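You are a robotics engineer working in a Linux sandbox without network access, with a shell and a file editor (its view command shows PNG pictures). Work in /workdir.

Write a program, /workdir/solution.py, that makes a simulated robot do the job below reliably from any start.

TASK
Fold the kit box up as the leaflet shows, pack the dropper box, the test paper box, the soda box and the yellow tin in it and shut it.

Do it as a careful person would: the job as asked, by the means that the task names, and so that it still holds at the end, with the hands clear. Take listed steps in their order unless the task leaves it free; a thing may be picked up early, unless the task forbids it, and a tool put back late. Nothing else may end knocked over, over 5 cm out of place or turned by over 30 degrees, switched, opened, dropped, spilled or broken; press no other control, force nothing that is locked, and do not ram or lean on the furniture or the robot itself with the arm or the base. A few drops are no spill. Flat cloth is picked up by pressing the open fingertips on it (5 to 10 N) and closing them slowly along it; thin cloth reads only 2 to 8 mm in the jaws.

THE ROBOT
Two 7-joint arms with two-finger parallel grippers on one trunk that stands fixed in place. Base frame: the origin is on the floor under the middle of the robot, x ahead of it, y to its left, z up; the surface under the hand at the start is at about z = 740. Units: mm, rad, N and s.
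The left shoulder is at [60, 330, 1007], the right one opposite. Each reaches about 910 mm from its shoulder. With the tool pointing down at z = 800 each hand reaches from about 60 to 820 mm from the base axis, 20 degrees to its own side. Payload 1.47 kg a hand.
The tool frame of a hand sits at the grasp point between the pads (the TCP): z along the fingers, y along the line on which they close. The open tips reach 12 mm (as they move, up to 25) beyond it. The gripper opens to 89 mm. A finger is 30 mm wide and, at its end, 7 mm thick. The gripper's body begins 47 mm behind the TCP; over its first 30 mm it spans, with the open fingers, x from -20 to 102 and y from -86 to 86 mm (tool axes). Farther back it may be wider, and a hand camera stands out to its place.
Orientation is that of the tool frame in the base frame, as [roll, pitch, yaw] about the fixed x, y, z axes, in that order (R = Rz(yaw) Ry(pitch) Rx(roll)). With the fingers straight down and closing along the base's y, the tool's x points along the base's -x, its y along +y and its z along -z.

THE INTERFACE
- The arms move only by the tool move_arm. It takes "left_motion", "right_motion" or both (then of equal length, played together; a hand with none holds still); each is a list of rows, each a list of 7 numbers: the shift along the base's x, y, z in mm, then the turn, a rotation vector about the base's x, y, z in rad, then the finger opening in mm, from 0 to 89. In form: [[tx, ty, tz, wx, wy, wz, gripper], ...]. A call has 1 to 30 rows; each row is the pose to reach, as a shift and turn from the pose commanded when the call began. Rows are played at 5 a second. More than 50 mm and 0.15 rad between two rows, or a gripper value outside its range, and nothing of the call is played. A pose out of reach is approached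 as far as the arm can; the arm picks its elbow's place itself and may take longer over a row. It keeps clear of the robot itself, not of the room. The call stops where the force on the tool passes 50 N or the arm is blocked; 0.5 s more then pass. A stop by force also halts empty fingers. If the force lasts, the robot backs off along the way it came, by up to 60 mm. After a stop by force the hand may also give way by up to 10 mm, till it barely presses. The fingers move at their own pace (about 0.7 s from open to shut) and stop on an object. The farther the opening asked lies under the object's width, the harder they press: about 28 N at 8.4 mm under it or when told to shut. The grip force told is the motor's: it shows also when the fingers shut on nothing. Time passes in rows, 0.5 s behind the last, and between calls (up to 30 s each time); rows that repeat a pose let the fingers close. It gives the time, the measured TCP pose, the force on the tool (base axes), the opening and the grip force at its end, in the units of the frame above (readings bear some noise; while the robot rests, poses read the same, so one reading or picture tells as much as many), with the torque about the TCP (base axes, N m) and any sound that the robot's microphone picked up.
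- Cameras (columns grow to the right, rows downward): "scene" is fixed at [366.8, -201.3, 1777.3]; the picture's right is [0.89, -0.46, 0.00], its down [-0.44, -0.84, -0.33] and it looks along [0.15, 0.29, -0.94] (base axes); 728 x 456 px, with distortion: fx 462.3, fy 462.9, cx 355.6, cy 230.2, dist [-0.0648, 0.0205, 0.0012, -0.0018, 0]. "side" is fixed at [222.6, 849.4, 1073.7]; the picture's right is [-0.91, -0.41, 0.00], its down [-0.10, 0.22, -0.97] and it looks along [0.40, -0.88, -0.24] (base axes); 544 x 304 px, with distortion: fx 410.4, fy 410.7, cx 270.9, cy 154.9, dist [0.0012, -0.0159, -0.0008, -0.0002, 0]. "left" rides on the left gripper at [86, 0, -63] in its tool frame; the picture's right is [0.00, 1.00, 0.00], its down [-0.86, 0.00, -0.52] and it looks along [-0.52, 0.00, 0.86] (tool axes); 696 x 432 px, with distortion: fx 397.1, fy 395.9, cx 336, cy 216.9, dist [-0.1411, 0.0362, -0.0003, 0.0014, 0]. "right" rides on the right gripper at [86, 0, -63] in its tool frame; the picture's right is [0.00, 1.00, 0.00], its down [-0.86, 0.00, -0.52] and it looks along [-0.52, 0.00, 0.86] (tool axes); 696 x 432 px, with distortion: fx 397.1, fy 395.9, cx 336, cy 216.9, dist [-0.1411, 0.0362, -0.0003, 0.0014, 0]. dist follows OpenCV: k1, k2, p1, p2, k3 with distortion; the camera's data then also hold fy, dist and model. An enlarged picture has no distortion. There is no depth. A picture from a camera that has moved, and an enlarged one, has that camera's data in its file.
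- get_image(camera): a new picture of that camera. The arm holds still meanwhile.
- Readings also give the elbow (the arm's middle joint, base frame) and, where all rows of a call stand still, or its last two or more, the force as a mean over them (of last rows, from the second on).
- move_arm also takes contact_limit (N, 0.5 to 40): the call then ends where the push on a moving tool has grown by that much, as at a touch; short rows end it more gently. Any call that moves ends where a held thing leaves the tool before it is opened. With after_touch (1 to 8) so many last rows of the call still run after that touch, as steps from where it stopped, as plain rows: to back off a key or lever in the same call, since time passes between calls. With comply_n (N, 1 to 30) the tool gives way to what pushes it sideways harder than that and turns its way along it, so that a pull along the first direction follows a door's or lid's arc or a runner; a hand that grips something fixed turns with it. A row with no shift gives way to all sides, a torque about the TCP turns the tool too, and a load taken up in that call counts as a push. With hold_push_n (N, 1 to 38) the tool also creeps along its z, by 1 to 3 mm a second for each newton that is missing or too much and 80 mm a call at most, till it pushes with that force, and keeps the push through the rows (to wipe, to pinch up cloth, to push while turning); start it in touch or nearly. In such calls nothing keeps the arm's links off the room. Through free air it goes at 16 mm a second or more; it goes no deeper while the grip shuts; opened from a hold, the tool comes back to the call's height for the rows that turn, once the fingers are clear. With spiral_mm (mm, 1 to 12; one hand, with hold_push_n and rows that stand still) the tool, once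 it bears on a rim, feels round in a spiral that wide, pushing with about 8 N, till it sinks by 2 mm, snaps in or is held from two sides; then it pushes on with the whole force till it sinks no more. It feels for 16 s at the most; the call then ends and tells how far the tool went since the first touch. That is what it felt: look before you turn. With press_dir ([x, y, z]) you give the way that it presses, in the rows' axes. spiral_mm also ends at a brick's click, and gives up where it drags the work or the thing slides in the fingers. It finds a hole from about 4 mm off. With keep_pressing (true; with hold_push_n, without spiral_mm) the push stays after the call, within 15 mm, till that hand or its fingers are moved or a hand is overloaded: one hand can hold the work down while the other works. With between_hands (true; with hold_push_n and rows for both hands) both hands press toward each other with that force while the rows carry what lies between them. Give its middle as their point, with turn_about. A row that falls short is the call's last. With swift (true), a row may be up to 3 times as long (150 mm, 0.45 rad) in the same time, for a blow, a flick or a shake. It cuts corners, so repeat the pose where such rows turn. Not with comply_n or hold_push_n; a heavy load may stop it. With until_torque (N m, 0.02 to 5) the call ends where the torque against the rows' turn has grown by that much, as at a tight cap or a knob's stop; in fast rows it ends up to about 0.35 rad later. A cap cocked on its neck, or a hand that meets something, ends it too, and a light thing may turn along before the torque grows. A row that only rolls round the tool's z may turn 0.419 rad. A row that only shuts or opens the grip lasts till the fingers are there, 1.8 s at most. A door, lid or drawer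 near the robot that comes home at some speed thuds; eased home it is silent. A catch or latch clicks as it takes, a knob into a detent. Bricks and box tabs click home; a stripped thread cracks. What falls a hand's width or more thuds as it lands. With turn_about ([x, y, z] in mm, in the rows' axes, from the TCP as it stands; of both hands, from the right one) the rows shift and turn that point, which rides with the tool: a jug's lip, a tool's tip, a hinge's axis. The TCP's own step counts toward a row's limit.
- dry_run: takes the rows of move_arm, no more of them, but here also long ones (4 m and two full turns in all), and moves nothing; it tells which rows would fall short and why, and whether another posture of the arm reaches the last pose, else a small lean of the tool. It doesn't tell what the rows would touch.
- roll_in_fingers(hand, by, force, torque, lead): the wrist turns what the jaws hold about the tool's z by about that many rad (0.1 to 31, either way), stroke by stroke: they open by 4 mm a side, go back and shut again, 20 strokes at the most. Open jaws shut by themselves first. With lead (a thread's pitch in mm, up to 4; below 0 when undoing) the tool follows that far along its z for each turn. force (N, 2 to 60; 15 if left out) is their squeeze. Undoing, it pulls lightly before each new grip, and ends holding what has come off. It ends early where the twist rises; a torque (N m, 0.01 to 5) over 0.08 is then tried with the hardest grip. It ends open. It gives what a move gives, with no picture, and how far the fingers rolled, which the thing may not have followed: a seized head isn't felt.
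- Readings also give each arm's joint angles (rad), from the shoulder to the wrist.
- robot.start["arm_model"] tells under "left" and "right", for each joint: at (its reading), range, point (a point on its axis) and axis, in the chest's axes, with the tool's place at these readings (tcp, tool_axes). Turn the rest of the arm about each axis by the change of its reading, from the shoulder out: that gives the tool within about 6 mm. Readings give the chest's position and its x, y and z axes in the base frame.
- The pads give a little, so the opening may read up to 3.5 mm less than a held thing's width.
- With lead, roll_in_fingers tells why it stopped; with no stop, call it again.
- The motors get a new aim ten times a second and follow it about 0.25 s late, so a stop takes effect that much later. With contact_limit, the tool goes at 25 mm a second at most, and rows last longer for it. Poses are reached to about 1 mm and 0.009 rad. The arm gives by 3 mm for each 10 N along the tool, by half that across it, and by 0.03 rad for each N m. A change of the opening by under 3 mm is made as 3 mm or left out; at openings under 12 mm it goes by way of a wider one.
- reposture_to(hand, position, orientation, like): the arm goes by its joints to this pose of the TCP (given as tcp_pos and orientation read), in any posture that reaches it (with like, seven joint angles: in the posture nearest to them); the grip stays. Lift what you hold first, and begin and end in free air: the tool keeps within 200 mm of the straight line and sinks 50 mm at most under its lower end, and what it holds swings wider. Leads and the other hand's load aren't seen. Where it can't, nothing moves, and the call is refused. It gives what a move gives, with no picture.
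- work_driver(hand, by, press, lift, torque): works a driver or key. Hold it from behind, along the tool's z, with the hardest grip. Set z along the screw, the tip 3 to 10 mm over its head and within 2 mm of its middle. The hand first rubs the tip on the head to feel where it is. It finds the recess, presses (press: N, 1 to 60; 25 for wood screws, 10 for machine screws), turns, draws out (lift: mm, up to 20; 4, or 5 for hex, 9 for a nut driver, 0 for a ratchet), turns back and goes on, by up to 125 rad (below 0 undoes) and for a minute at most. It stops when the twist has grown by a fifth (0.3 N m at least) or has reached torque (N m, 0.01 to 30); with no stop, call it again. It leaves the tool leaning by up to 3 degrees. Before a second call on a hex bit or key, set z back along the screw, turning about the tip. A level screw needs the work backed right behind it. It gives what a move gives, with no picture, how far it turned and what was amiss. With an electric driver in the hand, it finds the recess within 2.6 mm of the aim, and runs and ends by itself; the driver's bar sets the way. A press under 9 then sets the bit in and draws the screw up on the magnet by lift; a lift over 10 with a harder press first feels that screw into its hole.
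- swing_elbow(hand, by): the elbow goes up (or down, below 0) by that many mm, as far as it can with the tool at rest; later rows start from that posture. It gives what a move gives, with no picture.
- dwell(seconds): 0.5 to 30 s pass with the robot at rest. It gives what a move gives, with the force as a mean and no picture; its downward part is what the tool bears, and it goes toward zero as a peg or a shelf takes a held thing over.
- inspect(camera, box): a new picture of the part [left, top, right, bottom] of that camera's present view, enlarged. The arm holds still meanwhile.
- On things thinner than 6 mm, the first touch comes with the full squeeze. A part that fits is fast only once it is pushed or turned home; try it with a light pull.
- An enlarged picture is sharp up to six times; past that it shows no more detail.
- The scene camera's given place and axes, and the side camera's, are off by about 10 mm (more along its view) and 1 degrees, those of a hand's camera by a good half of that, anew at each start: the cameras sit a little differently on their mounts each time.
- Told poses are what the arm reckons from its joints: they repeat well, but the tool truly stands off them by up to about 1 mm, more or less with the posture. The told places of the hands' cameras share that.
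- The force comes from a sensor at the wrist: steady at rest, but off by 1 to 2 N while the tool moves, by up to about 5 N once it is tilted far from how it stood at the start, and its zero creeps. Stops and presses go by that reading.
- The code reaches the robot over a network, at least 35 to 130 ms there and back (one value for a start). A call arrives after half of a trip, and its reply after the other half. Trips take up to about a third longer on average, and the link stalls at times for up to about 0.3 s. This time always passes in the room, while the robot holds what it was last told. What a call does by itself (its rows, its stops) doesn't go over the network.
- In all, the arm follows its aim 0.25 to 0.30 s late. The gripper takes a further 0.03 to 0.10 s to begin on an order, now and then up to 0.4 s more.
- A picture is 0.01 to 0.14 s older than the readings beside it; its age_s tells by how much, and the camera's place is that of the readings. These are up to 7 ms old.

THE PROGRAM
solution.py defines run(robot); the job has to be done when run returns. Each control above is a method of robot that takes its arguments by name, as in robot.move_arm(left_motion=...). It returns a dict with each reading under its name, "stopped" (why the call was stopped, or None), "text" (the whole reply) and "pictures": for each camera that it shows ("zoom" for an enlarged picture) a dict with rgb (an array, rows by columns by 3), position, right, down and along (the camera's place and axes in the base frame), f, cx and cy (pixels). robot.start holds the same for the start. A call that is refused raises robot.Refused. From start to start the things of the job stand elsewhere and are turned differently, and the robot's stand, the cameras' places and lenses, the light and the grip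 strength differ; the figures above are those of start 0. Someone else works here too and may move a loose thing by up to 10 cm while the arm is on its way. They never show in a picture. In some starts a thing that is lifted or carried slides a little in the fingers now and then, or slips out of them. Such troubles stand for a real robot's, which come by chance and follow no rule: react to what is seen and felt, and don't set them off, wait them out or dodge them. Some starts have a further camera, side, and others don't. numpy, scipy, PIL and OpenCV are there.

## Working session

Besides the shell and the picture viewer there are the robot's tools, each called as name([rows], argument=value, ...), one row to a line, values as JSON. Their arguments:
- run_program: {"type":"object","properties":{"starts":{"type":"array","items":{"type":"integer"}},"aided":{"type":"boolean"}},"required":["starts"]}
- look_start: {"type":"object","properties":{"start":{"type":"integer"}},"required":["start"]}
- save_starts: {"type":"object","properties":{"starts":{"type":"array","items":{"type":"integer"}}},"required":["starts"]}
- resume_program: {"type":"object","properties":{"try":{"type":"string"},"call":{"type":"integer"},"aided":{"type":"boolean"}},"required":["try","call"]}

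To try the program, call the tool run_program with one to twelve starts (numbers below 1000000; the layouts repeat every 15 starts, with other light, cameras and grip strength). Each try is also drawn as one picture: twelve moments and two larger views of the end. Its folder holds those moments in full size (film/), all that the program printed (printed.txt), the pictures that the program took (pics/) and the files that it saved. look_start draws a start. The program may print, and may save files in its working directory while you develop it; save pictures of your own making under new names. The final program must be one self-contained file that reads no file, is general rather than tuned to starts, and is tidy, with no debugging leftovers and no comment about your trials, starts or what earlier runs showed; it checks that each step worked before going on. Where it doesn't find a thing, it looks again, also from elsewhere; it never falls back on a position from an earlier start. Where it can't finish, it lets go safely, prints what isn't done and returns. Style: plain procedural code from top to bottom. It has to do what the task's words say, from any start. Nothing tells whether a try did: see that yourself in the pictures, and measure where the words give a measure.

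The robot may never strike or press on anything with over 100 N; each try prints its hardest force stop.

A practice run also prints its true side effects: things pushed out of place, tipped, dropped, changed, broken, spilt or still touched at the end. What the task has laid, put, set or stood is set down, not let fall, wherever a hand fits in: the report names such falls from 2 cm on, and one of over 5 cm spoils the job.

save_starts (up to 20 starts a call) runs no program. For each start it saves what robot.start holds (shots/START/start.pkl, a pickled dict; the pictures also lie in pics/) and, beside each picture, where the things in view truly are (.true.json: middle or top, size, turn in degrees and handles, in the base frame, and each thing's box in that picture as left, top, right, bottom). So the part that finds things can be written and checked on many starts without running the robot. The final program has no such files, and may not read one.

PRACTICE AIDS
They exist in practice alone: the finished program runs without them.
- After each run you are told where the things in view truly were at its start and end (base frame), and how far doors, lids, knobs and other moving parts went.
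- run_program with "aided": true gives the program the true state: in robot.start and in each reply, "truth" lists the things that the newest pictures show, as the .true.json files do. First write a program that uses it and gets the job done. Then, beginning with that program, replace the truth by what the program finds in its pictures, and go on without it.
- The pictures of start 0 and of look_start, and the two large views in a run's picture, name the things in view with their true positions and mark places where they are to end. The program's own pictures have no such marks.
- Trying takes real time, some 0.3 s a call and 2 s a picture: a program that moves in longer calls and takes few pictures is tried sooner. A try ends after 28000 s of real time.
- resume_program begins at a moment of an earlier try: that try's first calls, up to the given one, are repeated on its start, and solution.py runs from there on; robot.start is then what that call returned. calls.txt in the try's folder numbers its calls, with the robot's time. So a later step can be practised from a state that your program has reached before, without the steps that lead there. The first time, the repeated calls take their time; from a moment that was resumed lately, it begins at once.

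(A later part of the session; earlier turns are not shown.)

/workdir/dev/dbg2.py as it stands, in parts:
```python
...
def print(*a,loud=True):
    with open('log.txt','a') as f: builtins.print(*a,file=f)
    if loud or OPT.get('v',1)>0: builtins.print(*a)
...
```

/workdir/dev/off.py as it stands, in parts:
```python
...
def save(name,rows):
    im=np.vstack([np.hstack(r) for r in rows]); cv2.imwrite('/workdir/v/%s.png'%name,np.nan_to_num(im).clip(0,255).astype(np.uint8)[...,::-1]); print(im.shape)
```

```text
truly, at the start (base frame, mm): kit box middle [619.0, 162.0, 741.0], turned 145.0 degrees; dropper box middle [557.0, -244.0, 750.0], turned -110.0 degrees; kit box inside top [618.0, 161.0, 743.0], turned 145.0 degrees; test paper box middle [541.0, 363.0, 749.0], turned -152.0 degrees; soda box middle [746.0, -143.0, 750.0], turned 113.0 degrees; yellow tin middle [727.0, 409.0, 749.0], turned -132.0 degrees; kit box lid flap middle [436.0, -96.0, 741.0], turned to 0.0 degrees (shut 90.0, open 0.0); kit box lid middle [494.0, -14.0, 741.0], turned to 0.0 degrees (shut 90.0, open 0.0); kit box left lid wing middle [570.0, -72.0, 741.0], turned to 0.0 degrees (shut 90.0, open 0.0); kit box right back ear middle [469.0, 134.0, 741.0], turned to 0.0 degrees (shut 90.0, open 0.0); kit box right side middle [533.0, 224.0, 741.0], turned to 0.0 degrees (shut 90.0, open 0.0); kit box right lid wing middle [414.0, 39.0, 741.0], turned to 0.0 degrees (shut 90.0, open 0.0); kit box right front ear middle [598.0, 315.0, 741.0], turned to -0.0 degrees (shut 90.0, open 0.0); kit box back wall middle [555.0, 72.0, 741.0], turned to -0.0 degrees (shut 90.0, open 0.0); kit box left back ear middle [642.0, 12.0, 741.0], turned to 0.0 degrees (shut 90.0, open 0.0); kit box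 front wall middle [683.0, 253.0, 741.0], turned to -0.0 degrees (shut 90.0, open 0.0)
truly, at the end (base frame, mm): kit box middle [505.0, 99.0, 741.0], turned -177.0 degrees; dropper box middle [480.0, 62.0, 753.0], turned -177.0 degrees; kit box inside top [505.0, 97.0, 743.0], turned -177.0 degrees; test paper box middle [463.0, 119.0, 752.0], turned -177.0 degrees; soda box middle [538.0, 123.0, 753.0], turned -177.0 degrees; yellow tin middle [552.0, 62.0, 752.0], turned -130.0 degrees; silica gel tin middle [495.0, -461.0, 746.0], turned -90.0 degrees; crucible shelf middle [610.0, -461.0, 754.0], turned -20.0 degrees; small crucible middle [510.0, -541.0, 754.0], turned -90.0 degrees; peg pot middle [610.0, 591.0, 760.0], turned -90.0 degrees; small crucible middle [510.0, -611.0, 754.0], turned -90.0 degrees; clothes peg middle [495.0, 606.0, 745.0], turned -70.0 degrees; desiccator bowl middle [660.0, -601.0, 770.0], turned -90.0 degrees; kit box wall top middle [501.0, 182.0, 790.0], turned to 84.7 degrees (shut 90.0, open 0.0); kit box left front ear middle [553.0, 185.0, 766.0], turned to 89.6 degrees (shut 90.0, open 0.0); kit box front wall middle [501.0, 186.0, 766.0], turned to 89.4 degrees (shut 90.0, open 0.0)
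truly, parts that move: kit box lid flap turns from 90 (shut) to 0 (open) degrees: 0 at the start, -36.7 to 101.4 on the way, 85.9 at the end; kit box lid turns from 90 (shut) to 0 (open) degrees: 0 at the start, -0.8 to 93.8 on the way, 93.8 at the end; kit box left lid wing turns from 90 (shut) to 0 (open) degrees: 0 at the start, 0 to 147.2 on the way, 87.8 at the end; kit box right back ear turns from 90 (shut) to 0 (open) degrees: 0 at the start, -9.3 to 154 on the way, 89.5 at the end; kit box right side turns from 90 (shut) to 0 (open) degrees: 0 at the start, -0.2 to 139 on the way, 89.4 at the end; kit box right lid wing turns from 90 (shut) to 0 (open) degrees: 0 at the start, 0 to 146.7 on the way, 87.8 at the end; kit box right front ear turns from 90 (shut) to 0 (open) degrees: -0 at the start, -9.3 to 144.3 on the way, 89.6 at the end; kit box back wall turns from 90 (shut) to 0 (open) degrees: -0 at the start, -0.1 to 90.5 on the way, 87.4 at the end
The kit box is folded, packed and shut.

start 97: the program ran to its end; ended at 1245 s after 453 calls; force stops 0; side effects: none; picture: runs/051_start97/film.png
truly, at the start (base frame, mm): kit box middle [517.0, 14.0, 741.0], turned 151.0 degrees; dropper box middle [414.0, -420.0, 750.0], turned -123.0 degrees; kit box inside top [516.0, 12.0, 743.0], turned 151.0 degrees; test paper box middle [444.0, 376.0, 749.0], turned 136.0 degrees; soda box middle [505.0, -324.0, 750.0], turned -35.0 degrees; yellow tin middle [542.0, 292.0, 749.0], turned -56.0 degrees; kit box right front ear middle [478.0, 163.0, 741.0], turned to -0.0 degrees (shut 90.0, open 0.0); kit box left lid wing middle [496.0, -225.0, 741.0], turned to 0.0 degrees (shut 90.0, open 0.0); kit box left back ear middle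 [557.0, -133.0, 741.0], turned to 0.0 degrees (shut 90.0, open 0.0); kit box right side middle [424.0, 64.0, 741.0], turned to 0.0 degrees (shut 90.0, open 0.0); kit box front wall middle [570.0, 111.0, 741.0], turned to -0.0 degrees (shut 90.0, open 0.0); kit box wall top middle [583.0, 135.0, 741.0], turned to -0.0 degrees (shut 90.0, open 0.0); kit box inner wall middle [596.0, 159.0, 741.0], turned to 0.0 degrees (shut 90.0, open 0.0); kit box lid middle [414.0, -176.0, 741.0], turned to -0.0 degrees (shut 90.0, open 0.0); kit box left side middle [610.0, -37.0, 741.0], turned to 0.0 degrees (shut 90.0, open 0.0); kit box back wall middle [464.0, -83.0, 741.0], turned to -0.0 degrees (shut 90.0, open 0.0)
truly, at the end (base frame, mm): kit box middle [452.0, 51.0, 741.0], turned -179.0 degrees; dropper box middle [426.0, 13.0, 753.0], turned -179.0 degrees; kit box inside top [452.0, 50.0, 743.0], turned -179.0 degrees; test paper box middle [418.0, 72.0, 752.0], turned -179.0 degrees; soda box middle [487.0, 72.0, 753.0], turned -179.0 degrees; yellow tin middle [497.0, 11.0, 752.0], turned -55.0 degrees; peg pot middle [560.0, 491.0, 760.0], turned -90.0 degrees; clothes peg middle [445.0, 506.0, 745.0], turned -70.0 degrees; crucible shelf middle [560.0, -561.0, 754.0], turned -20.0 degrees; silica gel tin middle [445.0, -561.0, 746.0], turned -90.0 degrees; desiccator lid middle [710.0, -571.0, 765.0], turned -90.0 degrees; small crucible middle [460.0, -641.0, 754.0], turned -90.0 degrees; kit box wall top middle [451.0, 135.0, 789.0], turned to 90.9 degrees (shut 90.0, open 0.0); kit box left front ear middle [503.0, 135.0, 766.0], turned to 89.6 degrees (shut 90.0, open 0.0); desiccator bowl middle [610.0, -701.0, 770.0], turned -90.0 degrees; kit box front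 wall middle [451.0, 138.0, 766.0], turned to 89.4 degrees (shut 90.0, open 0.0)
truly, parts that move: kit box right front ear turns from 90 (shut) to 0 (open) degrees: -0 at the start, -11 to 148.6 on the way, 89.6 at the end; kit box left lid wing turns from 90 (shut) to 0 (open) degrees: 0 at the start, -0.3 to 147.5 on the way, 87.8 at the end; kit box left back ear turns from 90 (shut) to 0 (open) degrees: 0 at the start, -4 to 151.9 on the way, 89.5 at the end; kit box right side turns from 90 (shut) to 0 (open) degrees: 0 at the start, -0.2 to 139.8 on the way, 89.5 at the end; kit box front wall turns from 90 (shut) to 0 (open) degrees: -0 at the start, -0.1 to 90.7 on the way, 89.4 at the end; kit box wall top turns from 90 (shut) to 0 (open) degrees: -0 at the start, -0 to 98.2 on the way, 90.9 at the end; kit box inner wall turns from 90 (shut) to 0 (open) degrees: 0 at the start, 0 to 108 on the way, 88.2 at the end; kit box lid turns from 90 (shut) to 0 (open) degrees: -0 at the start, -0.8 to 94 on the way, 94 at the end
The kit box is folded, packed and shut.

start 98: the program ran to its end; ended at 1252 s after 441 calls; force stops 0; side effects: none; picture: runs/051_start98/film.png
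truly, at the start (base frame, mm): kit box middle [624.0, 86.0, 741.0], turned 173.0 degrees; dropper box middle [537.0, -294.0, 750.0], turned 165.0 degrees; kit box inside top [624.0, 85.0, 743.0], turned 173.0 degrees; test paper box middle [466.0, 352.0, 749.0], turned -124.0 degrees; soda box middle [634.0, -310.0, 750.0], turned 110.0 degrees; yellow tin middle [726.0, 359.0, 749.0], turned 151.0 degrees; kit box right lid wing middle [502.0, -119.0, 741.0], turned to 0.0 degrees (shut 90.0, open 0.0); kit box lid middle [597.0, -128.0, 741.0], turned to 0.0 degrees (shut 90.0, open 0.0); kit box right back ear middle [506.0, -9.0, 741.0], turned to 0.0 degrees (shut 90.0, open 0.0); kit box lid flap middle [584.0, -228.0, 741.0], turned to 0.0 degrees (shut 90.0, open 0.0); kit box back wall middle [610.0, -23.0, 741.0], turned to -0.0 degrees (shut 90.0, open 0.0); kit box left lid wing middle [691.0, -143.0, 741.0], turned to 0.0 degrees (shut 90.0, open 0.0); kit box right side middle [520.0, 100.0, 741.0], turned to 0.0 degrees (shut 90.0, open 0.0); kit box left back ear middle [715.0, -36.0, 741.0], turned to 0.0 degrees (shut 90.0, open 0.0); kit box right front ear middle [534.0, 211.0, 741.0], turned to -0.0 degrees (shut 90.0, open 0.0); kit box left side middle [729.0, 73.0, 741.0], turned to 0.0 degrees (shut 90.0, open 0.0)
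truly, at the end (base frame, mm): kit box middle [506.0, 76.0, 741.0], turned -177.0 degrees; dropper box middle [482.0, 39.0, 753.0], turned -177.0 degrees; kit box inside top [506.0, 74.0, 743.0], turned -177.0 degrees; test paper box middle [472.0, 95.0, 752.0], turned 3.0 degrees; soda box middle [539.0, 99.0, 753.0], turned 4.0 degrees; yellow tin middle [552.0, 39.0, 752.0], turned 156.0 degrees; silica gel tin middle [495.0, -511.0, 746.0], turned -90.0 degrees; crucible shelf middle [610.0, -511.0, 754.0], turned -20.0 degrees; peg pot middle [610.0, 541.0, 760.0], turned -90.0 degrees; clothes peg middle [495.0, 556.0, 745.0], turned -70.0 degrees; small crucible middle [510.0, -591.0, 754.0], turned -90.0 degrees; kit box wall top middle [501.0, 159.0, 790.0], turned to 83.7 degrees (shut 90.0, open 0.0); small crucible middle [510.0, -661.0, 754.0], turned -90.0 degrees; desiccator lid middle [760.0, -521.0, 765.0], turned -90.0 degrees; kit box left front ear middle [553.0, 162.0, 766.0], turned to 89.6 degrees (shut 90.0, open 0.0); desiccator bowl middle [660.0, -651.0, 770.0], turned -90.0 degrees
truly, parts that move: kit box right lid wing turns from 90 (shut) to 0 (open) degrees: 0 at the start, 0 to 147 on the way, 87.8 at the end; kit box lid turns from 90 (shut) to 0 (open) degrees: 0 at the start, -0.8 to 94.1 on the way, 94.1 at the end; kit box right back ear turns from 90 (shut) to 0 (open) degrees: 0 at the start, -10.3 to 152.6 on the way, 89.6 at the end; kit box lid flap turns from 90 (shut) to 0 (open) degrees: 0 at the start, -38.4 to 101.7 on the way, 85.6 at the end; kit box back wall turns from 90 (shut) to 0 (open) degrees: -0 at the start, -0.1 to 90.5 on the way, 87.5 at the end; kit box left lid wing turns from 90 (shut) to 0 (open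) degrees: 0 at the start, 0 to 146.9 on the way, 87.8 at the end; kit box right side turns from 90 (shut) to 0 (open) degrees: 0 at the start, 0 to 139.5 on the way, 89.5 at the end; kit box left back ear turns from 90 (shut) to 0 (open) degrees: 0 at the start, -3.5 to 152.4 on the way, 89.6 at the end
The kit box is folded, packed and shut.
```

```bash
cd /workdir; ls runs/051_start87 runs/051_start87/film | head -40; python3 - <<'E'
from PIL import Image
im=Image.open('runs/051_start87/film.png'); print(im.size)
E
```

```text
runs/051_start87:
calls.txt
film
film.png
pics
printed.txt
solution.py

runs/051_start87/film:
00_0s.png
01_66s.png
02_120s.png
03_159s.png
04_217s.png
05_313s.png
06_394s.png
07_553s.png
08_690s.png
09_865s.png
10_1190s.png
11_1272s.png
(1280, 1000)
```

View /workdir/runs/051_start87/film.png

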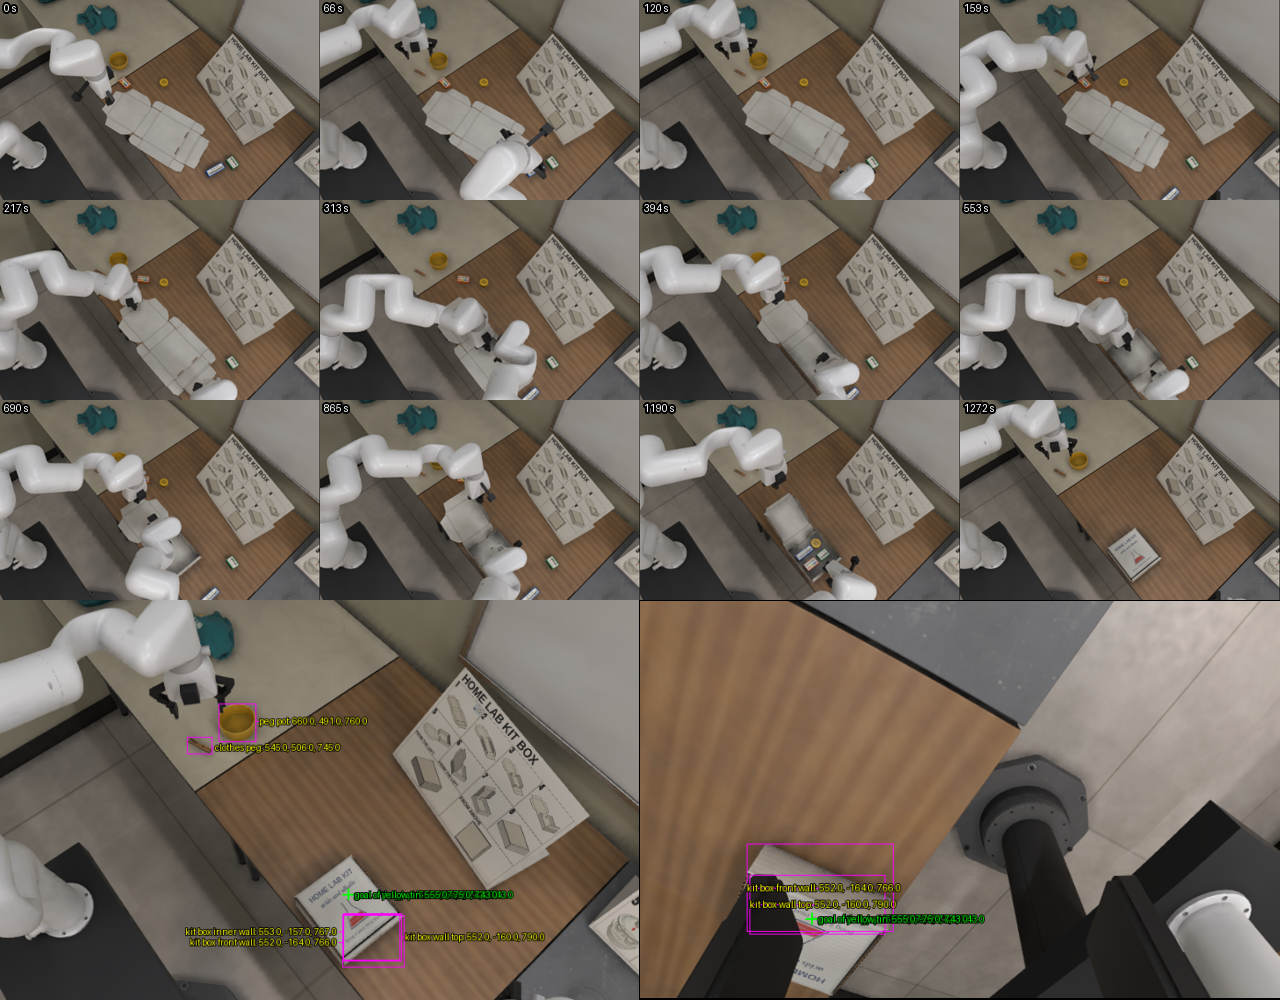

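```bash
cd /workdir; python3 - <<'E'
from PIL import Image, ImageDraw
import glob
W,H=420,263
out=Image.new('RGB',(W*4,H*3))
for k,s in enumerate(range(87,99)):
    f=sorted(glob.glob('runs/051_start%d/film/*.png'%s))[-1]
    im=Image.open(f).convert('RGB'); w,h=im.size
    im=im.crop((int(w*.2),int(h*.3),int(w*.9),h)).resize((W,H),Image.LANCZOS)
    ImageDraw.Draw(im).text((4,4),str(s),fill='yellow')
    out.paste(im,(k%4*W,k//4*H))
out.save('v/out.png')
E
for s in $(seq 87 98); do echo "$s: $(cat runs/051_start$s/printed.txt | tr '\n' '|') thuds: $(grep -c -i 'thud' runs/051_start$s/calls.txt)"; done; head -5 runs/051_start87/calls.txt | cut -c1-250
```

```text
87: bringing the blank into reach: the dropper box is not in the jaws|The kit box is folded, packed and shut.| thuds: 0
88: The kit box is folded, packed and shut.| thuds: 0
89: The kit box is folded, packed and shut.| thuds: 0
90: The kit box is folded, packed and shut.| thuds: 0
91: The kit box is folded, packed and shut.| thuds: 0
92: The kit box is folded, packed and shut.| thuds: 0
93: The kit box is folded, packed and shut.| thuds: 0
94: The kit box is folded, packed and shut.| thuds: 0
95: The kit box is folded, packed and shut.| thuds: 0
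96: The kit box is folded, packed and shut.| thuds: 0
97: The kit box is folded, packed and shut.| thuds: 0
98: The kit box is folded, packed and shut.| thuds: 0
1 1.1 s move_arm
2 7.0 s move_arm
3 7.1 s get_image
4 7.3 s get_image
5 39.5 s move_arm
```

View /workdir/v/out.png

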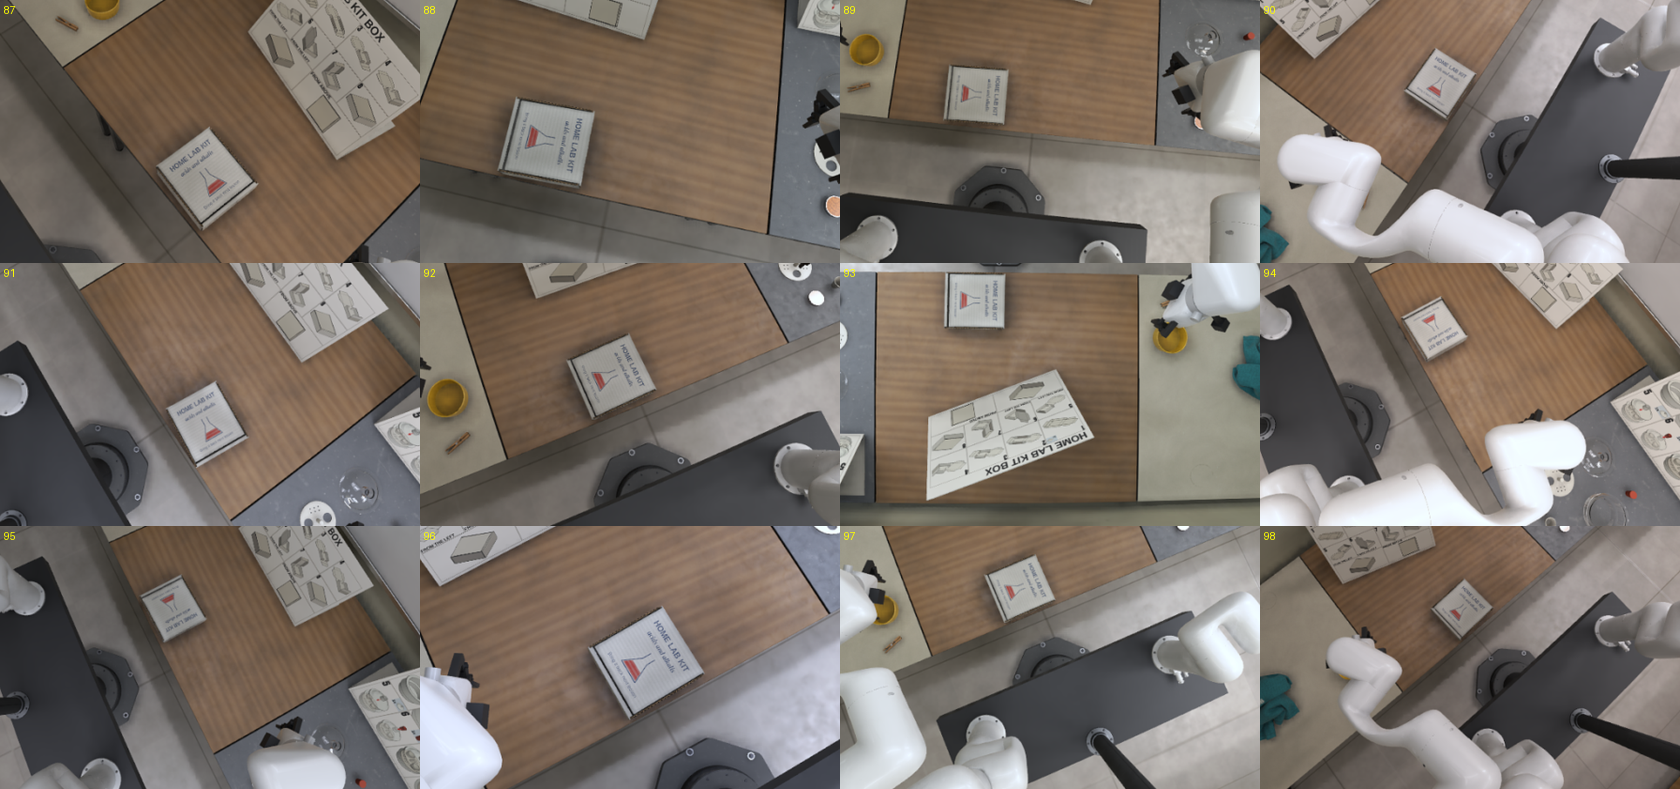

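run_program(starts=[99,100,101,102,103,104,105,106,107,108,109,110])

```text
start 99: the program ran to its end; ended at 1139 s after 453 calls; force stops 0; side effects: none; picture: runs/052_start99/film.png
truly, at the start (base frame, mm): kit box middle [634.0, -110.0, 741.0], turned 23.0 degrees; dropper box middle [526.0, -351.0, 750.0], turned 16.0 degrees; kit box inside top [633.0, -108.0, 743.0], turned 23.0 degrees; test paper box middle [513.0, 282.0, 749.0], turned -94.0 degrees; soda box middle [625.0, -375.0, 750.0], turned 28.0 degrees; yellow tin middle [603.0, 304.0, 749.0], turned -110.0 degrees; kit box left front ear middle [582.0, -255.0, 741.0], turned to -0.0 degrees (shut 90.0, open 0.0); kit box lid middle [548.0, 89.0, 741.0], turned to -0.0 degrees (shut 90.0, open 0.0); kit box left lid wing middle [459.0, 53.0, 741.0], turned to 0.0 degrees (shut 90.0, open 0.0); kit box lid flap middle [508.0, 181.0, 741.0], turned to 0.0 degrees (shut 90.0, open 0.0); kit box front wall middle [678.0, -211.0, 741.0], turned to -0.0 degrees (shut 90.0, open 0.0); kit box left side middle [537.0, -152.0, 741.0], turned to 0.0 degrees (shut 90.0, open 0.0); kit box wall top middle [689.0, -237.0, 741.0], turned to -0.0 degrees (shut 90.0, open 0.0); kit box inner wall middle [700.0, -261.0, 741.0], turned to 0.0 degrees (shut 90.0, open 0.0); kit box right lid wing middle [634.0, 129.0, 741.0], turned to 0.0 degrees (shut 90.0, open 0.0); kit box back wall middle [590.0, -8.0, 741.0], turned to -0.0 degrees (shut 90.0, open 0.0)
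truly, at the end (base frame, mm): kit box middle [548.0, -114.0, 741.0], turned 0.0 degrees; dropper box middle [524.0, -76.0, 753.0], turned -1.0 degrees; kit box inside top [548.0, -112.0, 743.0], turned 0.0 degrees; test paper box middle [516.0, -137.0, 752.0], turned 0.0 degrees; soda box middle [584.0, -135.0, 753.0], turned 0.0 degrees; yellow tin middle [593.0, -75.0, 752.0], turned -110.0 degrees; clothes peg middle [545.0, 506.0, 745.0], turned -70.0 degrees; peg pot middle [660.0, 491.0, 760.0], turned -90.0 degrees; silica gel tin middle [545.0, -561.0, 746.0], turned -90.0 degrees; kit box wall top middle [548.0, -197.0, 789.0], turned to 91.5 degrees (shut 90.0, open 0.0); kit box front wall middle [548.0, -201.0, 766.0], turned to 89.4 degrees (shut 90.0, open 0.0); kit box inner wall middle [548.0, -193.0, 766.0], turned to 87.7 degrees (shut 90.0, open 0.0); kit box left front ear middle [495.0, -197.0, 766.0], turned to 89.6 degrees (shut 90.0, open 0.0); kit box right front ear middle [600.0, -197.0, 766.0], turned to 89.6 degrees (shut 90.0, open 0.0); kit box lid flap middle [548.0, -189.0, 766.0], turned to 85.7 degrees (shut 90.0, open 0.0); small crucible middle [560.0, -641.0, 754.0], turned -90.0 degrees
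truly, parts that move: kit box left front ear turns from 90 (shut) to 0 (open) degrees: -0 at the start, -9.5 to 147.3 on the way, 89.6 at the end; kit box lid turns from 90 (shut) to 0 (open) degrees: -0 at the start, -0.8 to 94 on the way, 94 at the end; kit box left lid wing turns from 90 (shut) to 0 (open) degrees: 0 at the start, 0 to 147.7 on the way, 88 at the end; kit box lid flap turns from 90 (shut) to 0 (open) degrees: 0 at the start, -34.6 to 101.2 on the way, 85.7 at the end; kit box front wall turns from 90 (shut) to 0 (open) degrees: -0 at the start, -0.1 to 90.9 on the way, 89.4 at the end; kit box left side turns from 90 (shut) to 0 (open) degrees: 0 at the start, -0.7 to 139.1 on the way, 89.5 at the end; kit box wall top turns from 90 (shut) to 0 (open) degrees: -0 at the start, -0.1 to 98.6 on the way, 91.5 at the end; kit box inner wall turns from 90 (shut) to 0 (open) degrees: 0 at the start, 0 to 111.3 on the way, 87.7 at the end
The kit box is folded, packed and shut.

start 100: the program ran to its end; ended at 1139 s after 455 calls; force stops 0; side effects: none; picture: runs/052_start100/film.png
truly, at the start (base frame, mm): kit box middle [631.0, 80.0, 741.0], turned 176.0 degrees; dropper box middle [567.0, -316.0, 750.0], turned 64.0 degrees; kit box inside top [630.0, 79.0, 743.0], turned 176.0 degrees; test paper box middle [649.0, 391.0, 749.0], turned -147.0 degrees; soda box middle [752.0, -283.0, 750.0], turned -51.0 degrees; yellow tin middle [791.0, 293.0, 749.0], turned -157.0 degrees; kit box right front ear middle [534.0, 200.0, 741.0], turned to -0.0 degrees (shut 90.0, open 0.0); kit box right lid wing middle [519.0, -131.0, 741.0], turned to 0.0 degrees (shut 90.0, open 0.0); kit box inner wall middle [643.0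, 245.0, 741.0], turned to 0.0 degrees (shut 90.0, open 0.0); kit box wall top middle [641.0, 218.0, 741.0], turned to -0.0 degrees (shut 90.0, open 0.0); kit box right side middle [525.0, 88.0, 741.0], turned to -0.0 degrees (shut 90.0, open 0.0); kit box front wall middle [639.0, 191.0, 741.0], turned to -0.0 degrees (shut 90.0, open 0.0); kit box right back ear middle [517.0, -22.0, 741.0], turned to 0.0 degrees (shut 90.0, open 0.0); kit box lid middle [614.0, -135.0, 741.0], turned to 0.0 degrees (shut 90.0, open 0.0); kit box lid flap middle [607.0, -236.0, 741.0], turned to 0.0 degrees (shut 90.0, open 0.0); kit box back wall middle [622.0, -30.0, 741.0], turned to -0.0 degrees (shut 90.0, open 0.0)
truly, at the end (base frame, mm): kit box middle [591.0, 77.0, 741.0], turned -178.0 degrees; dropper box middle [567.0, 39.0, 753.0], turned 2.0 degrees; kit box inside top [591.0, 75.0, 743.0], turned -178.0 degrees; test paper box middle [557.0, 97.0, 752.0], turned 2.0 degrees; soda box middle [626.0, 99.0, 753.0], turned 2.0 degrees; yellow tin middle [638.0, 38.0, 752.0], turned -100.0 degrees; clothes peg middle [595.0, 506.0, 745.0], turned -70.0 degrees; silica gel tin middle [595.0, -561.0, 746.0], turned -90.0 degrees; peg pot middle [710.0, 491.0, 760.0], turned -90.0 degrees; small crucible middle [610.0, -641.0, 754.0], turned -90.0 degrees; crucible shelf middle [710.0, -561.0, 754.0], turned -20.0 degrees; kit box wall top middle [589.0, 161.0, 789.0], turned to 90.8 degrees (shut 90.0, open 0.0); kit box front wall middle [589.0, 164.0, 766.0], turned to 89.4 degrees (shut 90.0, open 0.0); kit box right front ear middle [536.0, 159.0, 766.0], turned to 89.6 degrees (shut 90.0, open 0.0); kit box inner wall middle [589.0, 157.0, 766.0], turned to 88.4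 degrees (shut 90.0, open 0.0); kit box lid flap middle [589.0, 152.0, 766.0], turned to 85.8 degrees (shut 90.0, open 0.0)
truly, parts that move: kit box right front ear turns from 90 (shut) to 0 (open) degrees: -0 at the start, -10.7 to 146.5 on the way, 89.6 at the end; kit box right lid wing turns from 90 (shut) to 0 (open) degrees: 0 at the start, 0 to 146.9 on the way, 87.8 at the end; kit box inner wall turns from 90 (shut) to 0 (open) degrees: 0 at the start, 0 to 110.8 on the way, 88.4 at the end; kit box wall top turns from 90 (shut) to 0 (open) degrees: -0 at the start, -0.1 to 98.5 on the way, 90.8 at the end; kit box right side turns from 90 (shut) to 0 (open) degrees: -0 at the start, -2.2 to 139.7 on the way, 89.4 at the end; kit box front wall turns from 90 (shut) to 0 (open) degrees: -0 at the start, -0.1 to 90.6 on the way, 89.4 at the end; kit box right back ear turns from 90 (shut) to 0 (open) degrees: 0 at the start, -10.7 to 155.1 on the way, 89.4 at the end; kit box lid turns from 90 (shut) to 0 (open) degrees: 0 at the start, -0.7 to 93.9 on the way, 93.9 at the end
folding a side: the box is not seen where it was
packing: stopped in row 4 (left hand): the held thing left the tool; the commanded pose is now the measured one
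The kit box is folded, packed and shut.

start 101: the program ran to its end; ended at 1194 s after 470 calls; force stops 0; side effects: none; picture: runs/052_start101/film.png
truly, at the start (base frame, mm): kit box middle [658.0, 4.0, 741.0], turned 168.0 degrees; dropper box middle [502.0, -376.0, 750.0], turned -86.0 degrees; kit box inside top [657.0, 3.0, 743.0], turned 168.0 degrees; test paper box middle [544.0, 243.0, 749.0], turned 103.0 degrees; soda box middle [774.0, -345.0, 750.0], turned 92.0 degrees; yellow tin middle [759.0, 277.0, 749.0], turned -109.0 degrees; kit box right lid wing middle [518.0, -191.0, 741.0], turned to 0.0 degrees (shut 90.0, open 0.0); kit box lid flap middle [592.0, -306.0, 741.0], turned to 0.0 degrees (shut 90.0, open 0.0); kit box lid middle [613.0, -207.0, 741.0], turned to 0.0 degrees (shut 90.0, open 0.0); kit box right back ear middle [532.0, -82.0, 741.0], turned to 0.0 degrees (shut 90.0, open 0.0); kit box right front ear middle [578.0, 136.0, 741.0], turned to -0.0 degrees (shut 90.0, open 0.0); kit box back wall middle [635.0, -104.0, 741.0], turned to -0.0 degrees (shut 90.0, open 0.0); kit box left lid wing middle [705.0, -230.0, 741.0], turned to 0.0 degrees (shut 90.0, open 0.0); kit box right side middle [554.0, 26.0, 741.0], turned to 0.0 degrees (shut 90.0, open 0.0); kit box left back ear middle [738.0, -126.0, 741.0], turned to 0.0 degrees (shut 90.0, open 0.0); kit box front wall middle [681.0, 113.0, 741.0], turned to -0.0 degrees (shut 90.0, open 0.0)
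truly, at the end (base frame, mm): kit box middle [556.0, 81.0, 741.0], turned -179.0 degrees; dropper box middle [532.0, 45.0, 753.0], turned -179.0 degrees; kit box inside top [556.0, 79.0, 743.0], turned -179.0 degrees; test paper box middle [522.0, 101.0, 752.0], turned -179.0 degrees; soda box middle [591.0, 102.0, 753.0], turned 1.0 degrees; yellow tin middle [601.0, 42.0, 752.0], turned -109.0 degrees; clothes peg middle [545.0, 506.0, 745.0], turned -70.0 degrees; peg pot middle [660.0, 491.0, 760.0], turned -90.0 degrees; silica gel tin middle [545.0, -561.0, 746.0], turned -90.0 degrees; crucible shelf middle [660.0, -561.0, 754.0], turned -20.0 degrees; small crucible middle [560.0, -641.0, 754.0], turned -90.0 degrees; kit box wall top middle [554.0, 164.0, 790.0], turned to 86.9 degrees (shut 90.0, open 0.0); kit box front wall middle [554.0, 168.0, 766.0], turned to 89.4 degrees (shut 90.0, open 0.0); kit box inner wall middle [554.0, 160.0, 766.0], turned to 92.2 degrees (shut 90.0, open 0.0); kit box right front ear middle [502.0, 163.0, 766.0], turned to 89.6 degrees (shut 90.0, open 0.0); kit box left front ear middle [607.0, 165.0, 766.0], turned to 89.6 degrees (shut 90.0, open 0.0)
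truly, parts that move: kit box right lid wing turns from 90 (shut) to 0 (open) degrees: 0 at the start, 0 to 148 on the way, 88.2 at the end; kit box lid flap turns from 90 (shut) to 0 (open) degrees: 0 at the start, -38.3 to 100.8 on the way, 85.7 at the end; kit box lid turns from 90 (shut) to 0 (open) degrees: 0 at the start, -0.8 to 94 on the way, 94 at the end; kit box right back ear turns from 90 (shut) to 0 (open) degrees: 0 at the start, -7.8 to 152.9 on the way, 89.6 at the end; kit box right front ear turns from 90 (shut) to 0 (open) degrees: -0 at the start, -7.9 to 145.4 on the way, 89.6 at the end; kit box back wall turns from 90 (shut) to 0 (open) degrees: -0 at the start, -0.1 to 90.5 on the way, 87.5 at the end; kit box left lid wing turns from 90 (shut) to 0 (open) degrees: 0 at the start, 0 to 147 on the way, 87.8 at the end; kit box right side turns from 90 (shut) to 0 (open) degrees: 0 at the start, -0.1 to 138.3 on the way, 89.5 at the end
packing: stopped in row 4 (right hand): the held thing left the tool; the commanded pose is now the measured one
packing: stopped in row 4 (right hand): the held thing left the tool; the commanded pose is now the measured one
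The kit box is folded, packed and shut.

start 102: the program ran to its end; ended at 1071 s after 425 calls; force stops 0; side effects: none; picture: runs/052_start102/film.png
truly, at the start (base frame, mm): kit box middle [600.0, 23.0, 741.0], turned 19.0 degrees; dropper box middle [656.0, -242.0, 750.0], turned 168.0 degrees; kit box inside top [600.0, 24.0, 743.0], turned 19.0 degrees; test paper box middle [609.0, 367.0, 749.0], turned -87.0 degrees; soda box middle [738.0, -269.0, 750.0], turned -97.0 degrees; yellow tin middle [766.0, 243.0, 749.0], turned -81.0 degrees; kit box left lid wing middle [439.0, 200.0, 741.0], turned to 0.0 degrees (shut 90.0, open 0.0); kit box left back ear middle [465.0, 93.0, 741.0], turned to 0.0 degrees (shut 90.0, open 0.0); kit box left front ear middle [536.0, -118.0, 741.0], turned to -0.0 degrees (shut 90.0, open 0.0); kit box lid middle [531.0, 227.0, 741.0], turned to -0.0 degrees (shut 90.0, open 0.0); kit box back wall middle [565.0, 128.0, 741.0], turned to -0.0 degrees (shut 90.0, open 0.0); kit box left side middle [500.0, -11.0, 741.0], turned to 0.0 degrees (shut 90.0, open 0.0); kit box lid flap middle [499.0, 323.0, 741.0], turned to 0.0 degrees (shut 90.0, open 0.0); kit box wall top middle [644.0, -108.0, 741.0], turned to -0.0 degrees (shut 90.0, open 0.0); kit box front wall middle [636.0, -82.0, 741.0], turned to -0.0 degrees (shut 90.0, open 0.0); kit box right lid wing middle [620.0, 261.0, 741.0], turned to 0.0 degrees (shut 90.0, open 0.0)
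truly, at the end (base frame, mm): kit box middle [559.0, -79.0, 741.0], turned -1.0 degrees; dropper box middle [533.0, -41.0, 753.0], turned 179.0 degrees; kit box inside top [559.0, -77.0, 743.0], turned -1.0 degrees; test paper box middle [526.0, -97.0, 752.0], turned -2.0 degrees; soda box middle [592.0, -100.0, 753.0], turned 179.0 degrees; yellow tin middle [603.0, -39.0, 752.0], turned -83.0 degrees; clothes peg middle [545.0, 506.0, 745.0], turned -70.0 degrees; peg pot middle [660.0, 491.0, 760.0], turned -90.0 degrees; silica gel tin middle [545.0, -561.0, 746.0], turned -90.0 degrees; crucible shelf middle [660.0, -561.0, 754.0], turned -20.0 degrees; small crucible middle [560.0, -641.0, 754.0], turned -90.0 degrees; kit box wall top middle [557.0, -162.0, 790.0], turned to 89.3 degrees (shut 90.0, open 0.0); kit box front wall middle [557.0, -166.0, 766.0], turned to 89.4 degrees (shut 90.0, open 0.0); kit box left front ear middle [505.0, -161.0, 766.0], turned to 89.6 degrees (shut 90.0, open 0.0); kit box inner wall middle [557.0, -158.0, 766.0], turned to 89.9 degrees (shut 90.0, open 0.0); kit box right front ear middle [610.0, -163.0, 766.0], turned to 89.6 degrees (shut 90.0, open 0.0)
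truly, parts that move: kit box left lid wing turns from 90 (shut) to 0 (open) degrees: 0 at the start, 0 to 148.1 on the way, 88 at the end; kit box left back ear turns from 90 (shut) to 0 (open) degrees: 0 at the start, -8.5 to 151.4 on the way, 89.5 at the end; kit box left front ear turns from 90 (shut) to 0 (open) degrees: -0 at the start, -8.5 to 149.3 on the way, 89.6 at the end; kit box lid turns from 90 (shut) to 0 (open) degrees: -0 at the start, -1.1 to 94.2 on the way, 94.2 at the end; kit box back wall turns from 90 (shut) to 0 (open) degrees: -0 at the start, -0.1 to 90.5 on the way, 87.5 at the end; kit box left side turns from 90 (shut) to 0 (open) degrees: 0 at the start, 0 to 138.6 on the way, 89.5 at the end; kit box lid flap turns from 90 (shut) to 0 (open) degrees: 0 at the start, -41 to 101.5 on the way, 85.5 at the end; kit box wall top turns from 90 (shut) to 0 (open) degrees: -0 at the start, -0.2 to 98.6 on the way, 89.3 at the end
The kit box is folded, packed and shut.

start 103: the program ran to its end; ended at 977 s after 395 calls; force stops 0; side effects: none; picture: runs/052_start103/film.png
truly, at the start (base frame, mm): kit box middle [596.0, 74.0, 741.0], turned -167.0 degrees; dropper box middle [636.0, -329.0, 750.0], turned 43.0 degrees; kit box inside top [596.0, 73.0, 743.0], turned -167.0 degrees; test paper box middle [683.0, 360.0, 749.0], turned 41.0 degrees; soda box middle [745.0, -355.0, 750.0], turned -161.0 degrees; yellow tin middle [693.0, 281.0, 749.0], turned 84.0 degrees; kit box right lid wing middle [551.0, -161.0, 741.0], turned to 0.0 degrees (shut 90.0, open 0.0); kit box right back ear middle [517.0, -56.0, 741.0], turned to 0.0 degrees (shut 90.0, open 0.0); kit box lid middle [643.0, -137.0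, 741.0], turned to 0.0 degrees (shut 90.0, open 0.0); kit box right side middle [493.0, 51.0, 741.0], turned to 0.0 degrees (shut 90.0, open 0.0); clothes peg middle [495.0, 506.0, 745.0], turned -70.0 degrees; kit box back wall middle [620.0, -34.0, 741.0], turned to -0.0 degrees (shut 90.0, open 0.0); kit box lid flap middle [665.0, -235.0, 741.0], turned to 0.0 degrees (shut 90.0, open 0.0); peg pot middle [610.0, 491.0, 760.0], turned -90.0 degrees; kit box left lid wing middle [737.0, -119.0, 741.0], turned to 0.0 degrees (shut 90.0, open 0.0); kit box right front ear middle [468.0, 161.0, 741.0], turned to -0.0 degrees (shut 90.0, open 0.0)
truly, at the end (base frame, mm): kit box middle [505.0, 73.0, 741.0], turned -177.0 degrees; dropper box middle [481.0, 36.0, 753.0], turned 3.0 degrees; kit box inside top [505.0, 71.0, 743.0], turned -177.0 degrees; test paper box middle [472.0, 92.0, 752.0], turned -177.0 degrees; soda box middle [538.0, 97.0, 753.0], turned -177.0 degrees; yellow tin middle [551.0, 37.0, 752.0], turned 87.0 degrees; peg pot middle [610.0, 491.0, 760.0], turned -90.0 degrees; clothes peg middle [495.0, 506.0, 745.0], turned -70.0 degrees; silica gel tin middle [495.0, -561.0, 746.0], turned -90.0 degrees; crucible shelf middle [610.0, -561.0, 754.0], turned -20.0 degrees; small crucible middle [510.0, -641.0, 754.0], turned -90.0 degrees; kit box wall top middle [502.0, 157.0, 790.0], turned to 88.4 degrees (shut 90.0, open 0.0); kit box left front ear middle [554.0, 159.0, 766.0], turned to 89.6 degrees (shut 90.0, open 0.0); kit box front wall middle [501.0, 160.0, 766.0], turned to 89.4 degrees (shut 90.0, open 0.0); kit box inner wall middle [502.0, 153.0, 766.0], turned to 90.7 degrees (shut 90.0, open 0.0); kit box lid flap middle [502.0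, 148.0, 766.0], turned to 85.7 degrees (shut 90.0, open 0.0)
truly, parts that move: kit box right lid wing turns from 90 (shut) to 0 (open) degrees: 0 at the start, -1.1 to 147.2 on the way, 87.9 at the end; kit box right back ear turns from 90 (shut) to 0 (open) degrees: 0 at the start, -10 to 153.6 on the way, 89.6 at the end; kit box lid turns from 90 (shut) to 0 (open) degrees: 0 at the start, -0.9 to 94 on the way, 94 at the end; kit box right side turns from 90 (shut) to 0 (open) degrees: 0 at the start, -0.1 to 139.4 on the way, 89.5 at the end; kit box back wall turns from 90 (shut) to 0 (open) degrees: -0 at the start, -0.1 to 90.5 on the way, 87.5 at the end; kit box lid flap turns from 90 (shut) to 0 (open) degrees: 0 at the start, -38.7 to 101.6 on the way, 85.7 at the end; kit box left lid wing turns from 90 (shut) to 0 (open) degrees: 0 at the start, 0 to 146.7 on the way, 87.8 at the end; kit box right front ear turns from 90 (shut) to 0 (open) degrees: -0 at the start, -10.1 to 145 on the way, 89.6 at the end
The kit box is folded, packed and shut.

start 104: the program ran to its end; ended at 1057 s after 431 calls; force stops 0; side effects: none; picture: runs/052_start104/film.png
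truly, at the start (base frame, mm): kit box middle [604.0, -87.0, 741.0], turned -157.0 degrees; dropper box middle [485.0, -305.0, 750.0], turned -64.0 degrees; kit box inside top [605.0, -89.0, 743.0], turned -157.0 degrees; test paper box middle [683.0, 257.0, 749.0], turned -74.0 degrees; soda box middle [525.0, -402.0, 750.0], turned -53.0 degrees; yellow tin middle [736.0, 138.0, 749.0], turned -19.0 degrees; kit box right back ear middle [550.0, -230.0, 741.0], turned to 0.0 degrees (shut 90.0, open 0.0); kit box right side middle [507.0, -129.0, 741.0], turned to 0.0 degrees (shut 90.0, open 0.0); kit box inner wall middle [540.0, 65.0, 741.0], turned to 0.0 degrees (shut 90.0, open 0.0); kit box right lid wing middle [602.0, -327.0, 741.0], turned to 0.0 degrees (shut 90.0, open 0.0); kit box wall top middle [550.0, 40.0, 741.0], turned to -0.0 degrees (shut 90.0, open 0.0); kit box right front ear middle [463.0, -25.0, 741.0], turned to -0.0 degrees (shut 90.0, open 0.0); kit box back wall middle [647.0, -189.0, 741.0], turned to -0.0 degrees (shut 90.0, open 0.0); kit box front wall middle [561.0, 15.0, 741.0], turned to -0.0 degrees (shut 90.0, open 0.0); kit box lid middle [689.0, -286.0, 741.0], turned to 0.0 degrees (shut 90.0, open 0.0); kit box left front ear middle [657.0, 57.0, 741.0], turned to -0.0 degrees (shut 90.0, open 0.0)
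truly, at the end (base frame, mm): kit box middle [504.0, 80.0, 741.0], turned -177.0 degrees; dropper box middle [480.0, 42.0, 753.0], turned 3.0 degrees; kit box inside top [504.0, 78.0, 743.0], turned -177.0 degrees; test paper box middle [471.0, 99.0, 752.0], turned 2.0 degrees; soda box middle [538.0, 103.0, 753.0], turned -177.0 degrees; yellow tin middle [549.0, 43.0, 752.0], turned -16.0 degrees; peg pot middle [610.0, 441.0, 760.0], turned -90.0 degrees; clothes peg middle [495.0, 456.0, 745.0], turned -70.0 degrees; silica gel tin middle [495.0, -611.0, 746.0], turned -90.0 degrees; crucible shelf middle [610.0, -611.0, 754.0], turned -20.0 degrees; kit box wall top middle [500.0, 163.0, 790.0], turned to 90.3 degrees (shut 90.0, open 0.0); kit box left front ear middle [552.0, 165.0, 766.0], turned to 89.6 degrees (shut 90.0, open 0.0); kit box front wall middle [500.0, 166.0, 766.0], turned to 89.4 degrees (shut 90.0, open 0.0); kit box inner wall middle [500.0, 159.0, 766.0], turned to 88.9 degrees (shut 90.0, open 0.0); kit box lid flap middle [500.0, 155.0, 766.0], turned to 85.7 degrees (shut 90.0, open 0.0); kit box right front ear middle [448.0, 161.0, 766.0], turned to 89.6 degrees (shut 90.0, open 0.0)
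truly, parts that move: kit box right back ear turns from 90 (shut) to 0 (open) degrees: 0 at the start, -10.3 to 153.4 on the way, 89.4 at the end; kit box right side turns from 90 (shut) to 0 (open) degrees: 0 at the start, -0.1 to 139.5 on the way, 89.5 at the end; kit box inner wall turns from 90 (shut) to 0 (open) degrees: 0 at the start, 0 to 108.4 on the way, 88.9 at the end; kit box right lid wing turns from 90 (shut) to 0 (open) degrees: 0 at the start, -5.4 to 147.2 on the way, 87.8 at the end; kit box wall top turns from 90 (shut) to 0 (open) degrees: -0 at the start, -0 to 98.3 on the way, 90.3 at the end; kit box right front ear turns from 90 (shut) to 0 (open) degrees: -0 at the start, -10.4 to 147.8 on the way, 89.6 at the end; kit box back wall turns from 90 (shut) to 0 (open) degrees: -0 at the start, -0.1 to 90.5 on the way, 87.4 at the end; kit box front wall turns from 90 (shut) to 0 (open) degrees: -0 at the start, -0.1 to 90.6 on the way, 89.4 at the end
The kit box is folded, packed and shut.

start 105: the program ran to its end; ended at 1132 s after 443 calls; force stops 1, the hardest at 50 N; side effects: none; picture: runs/052_start105/film.png
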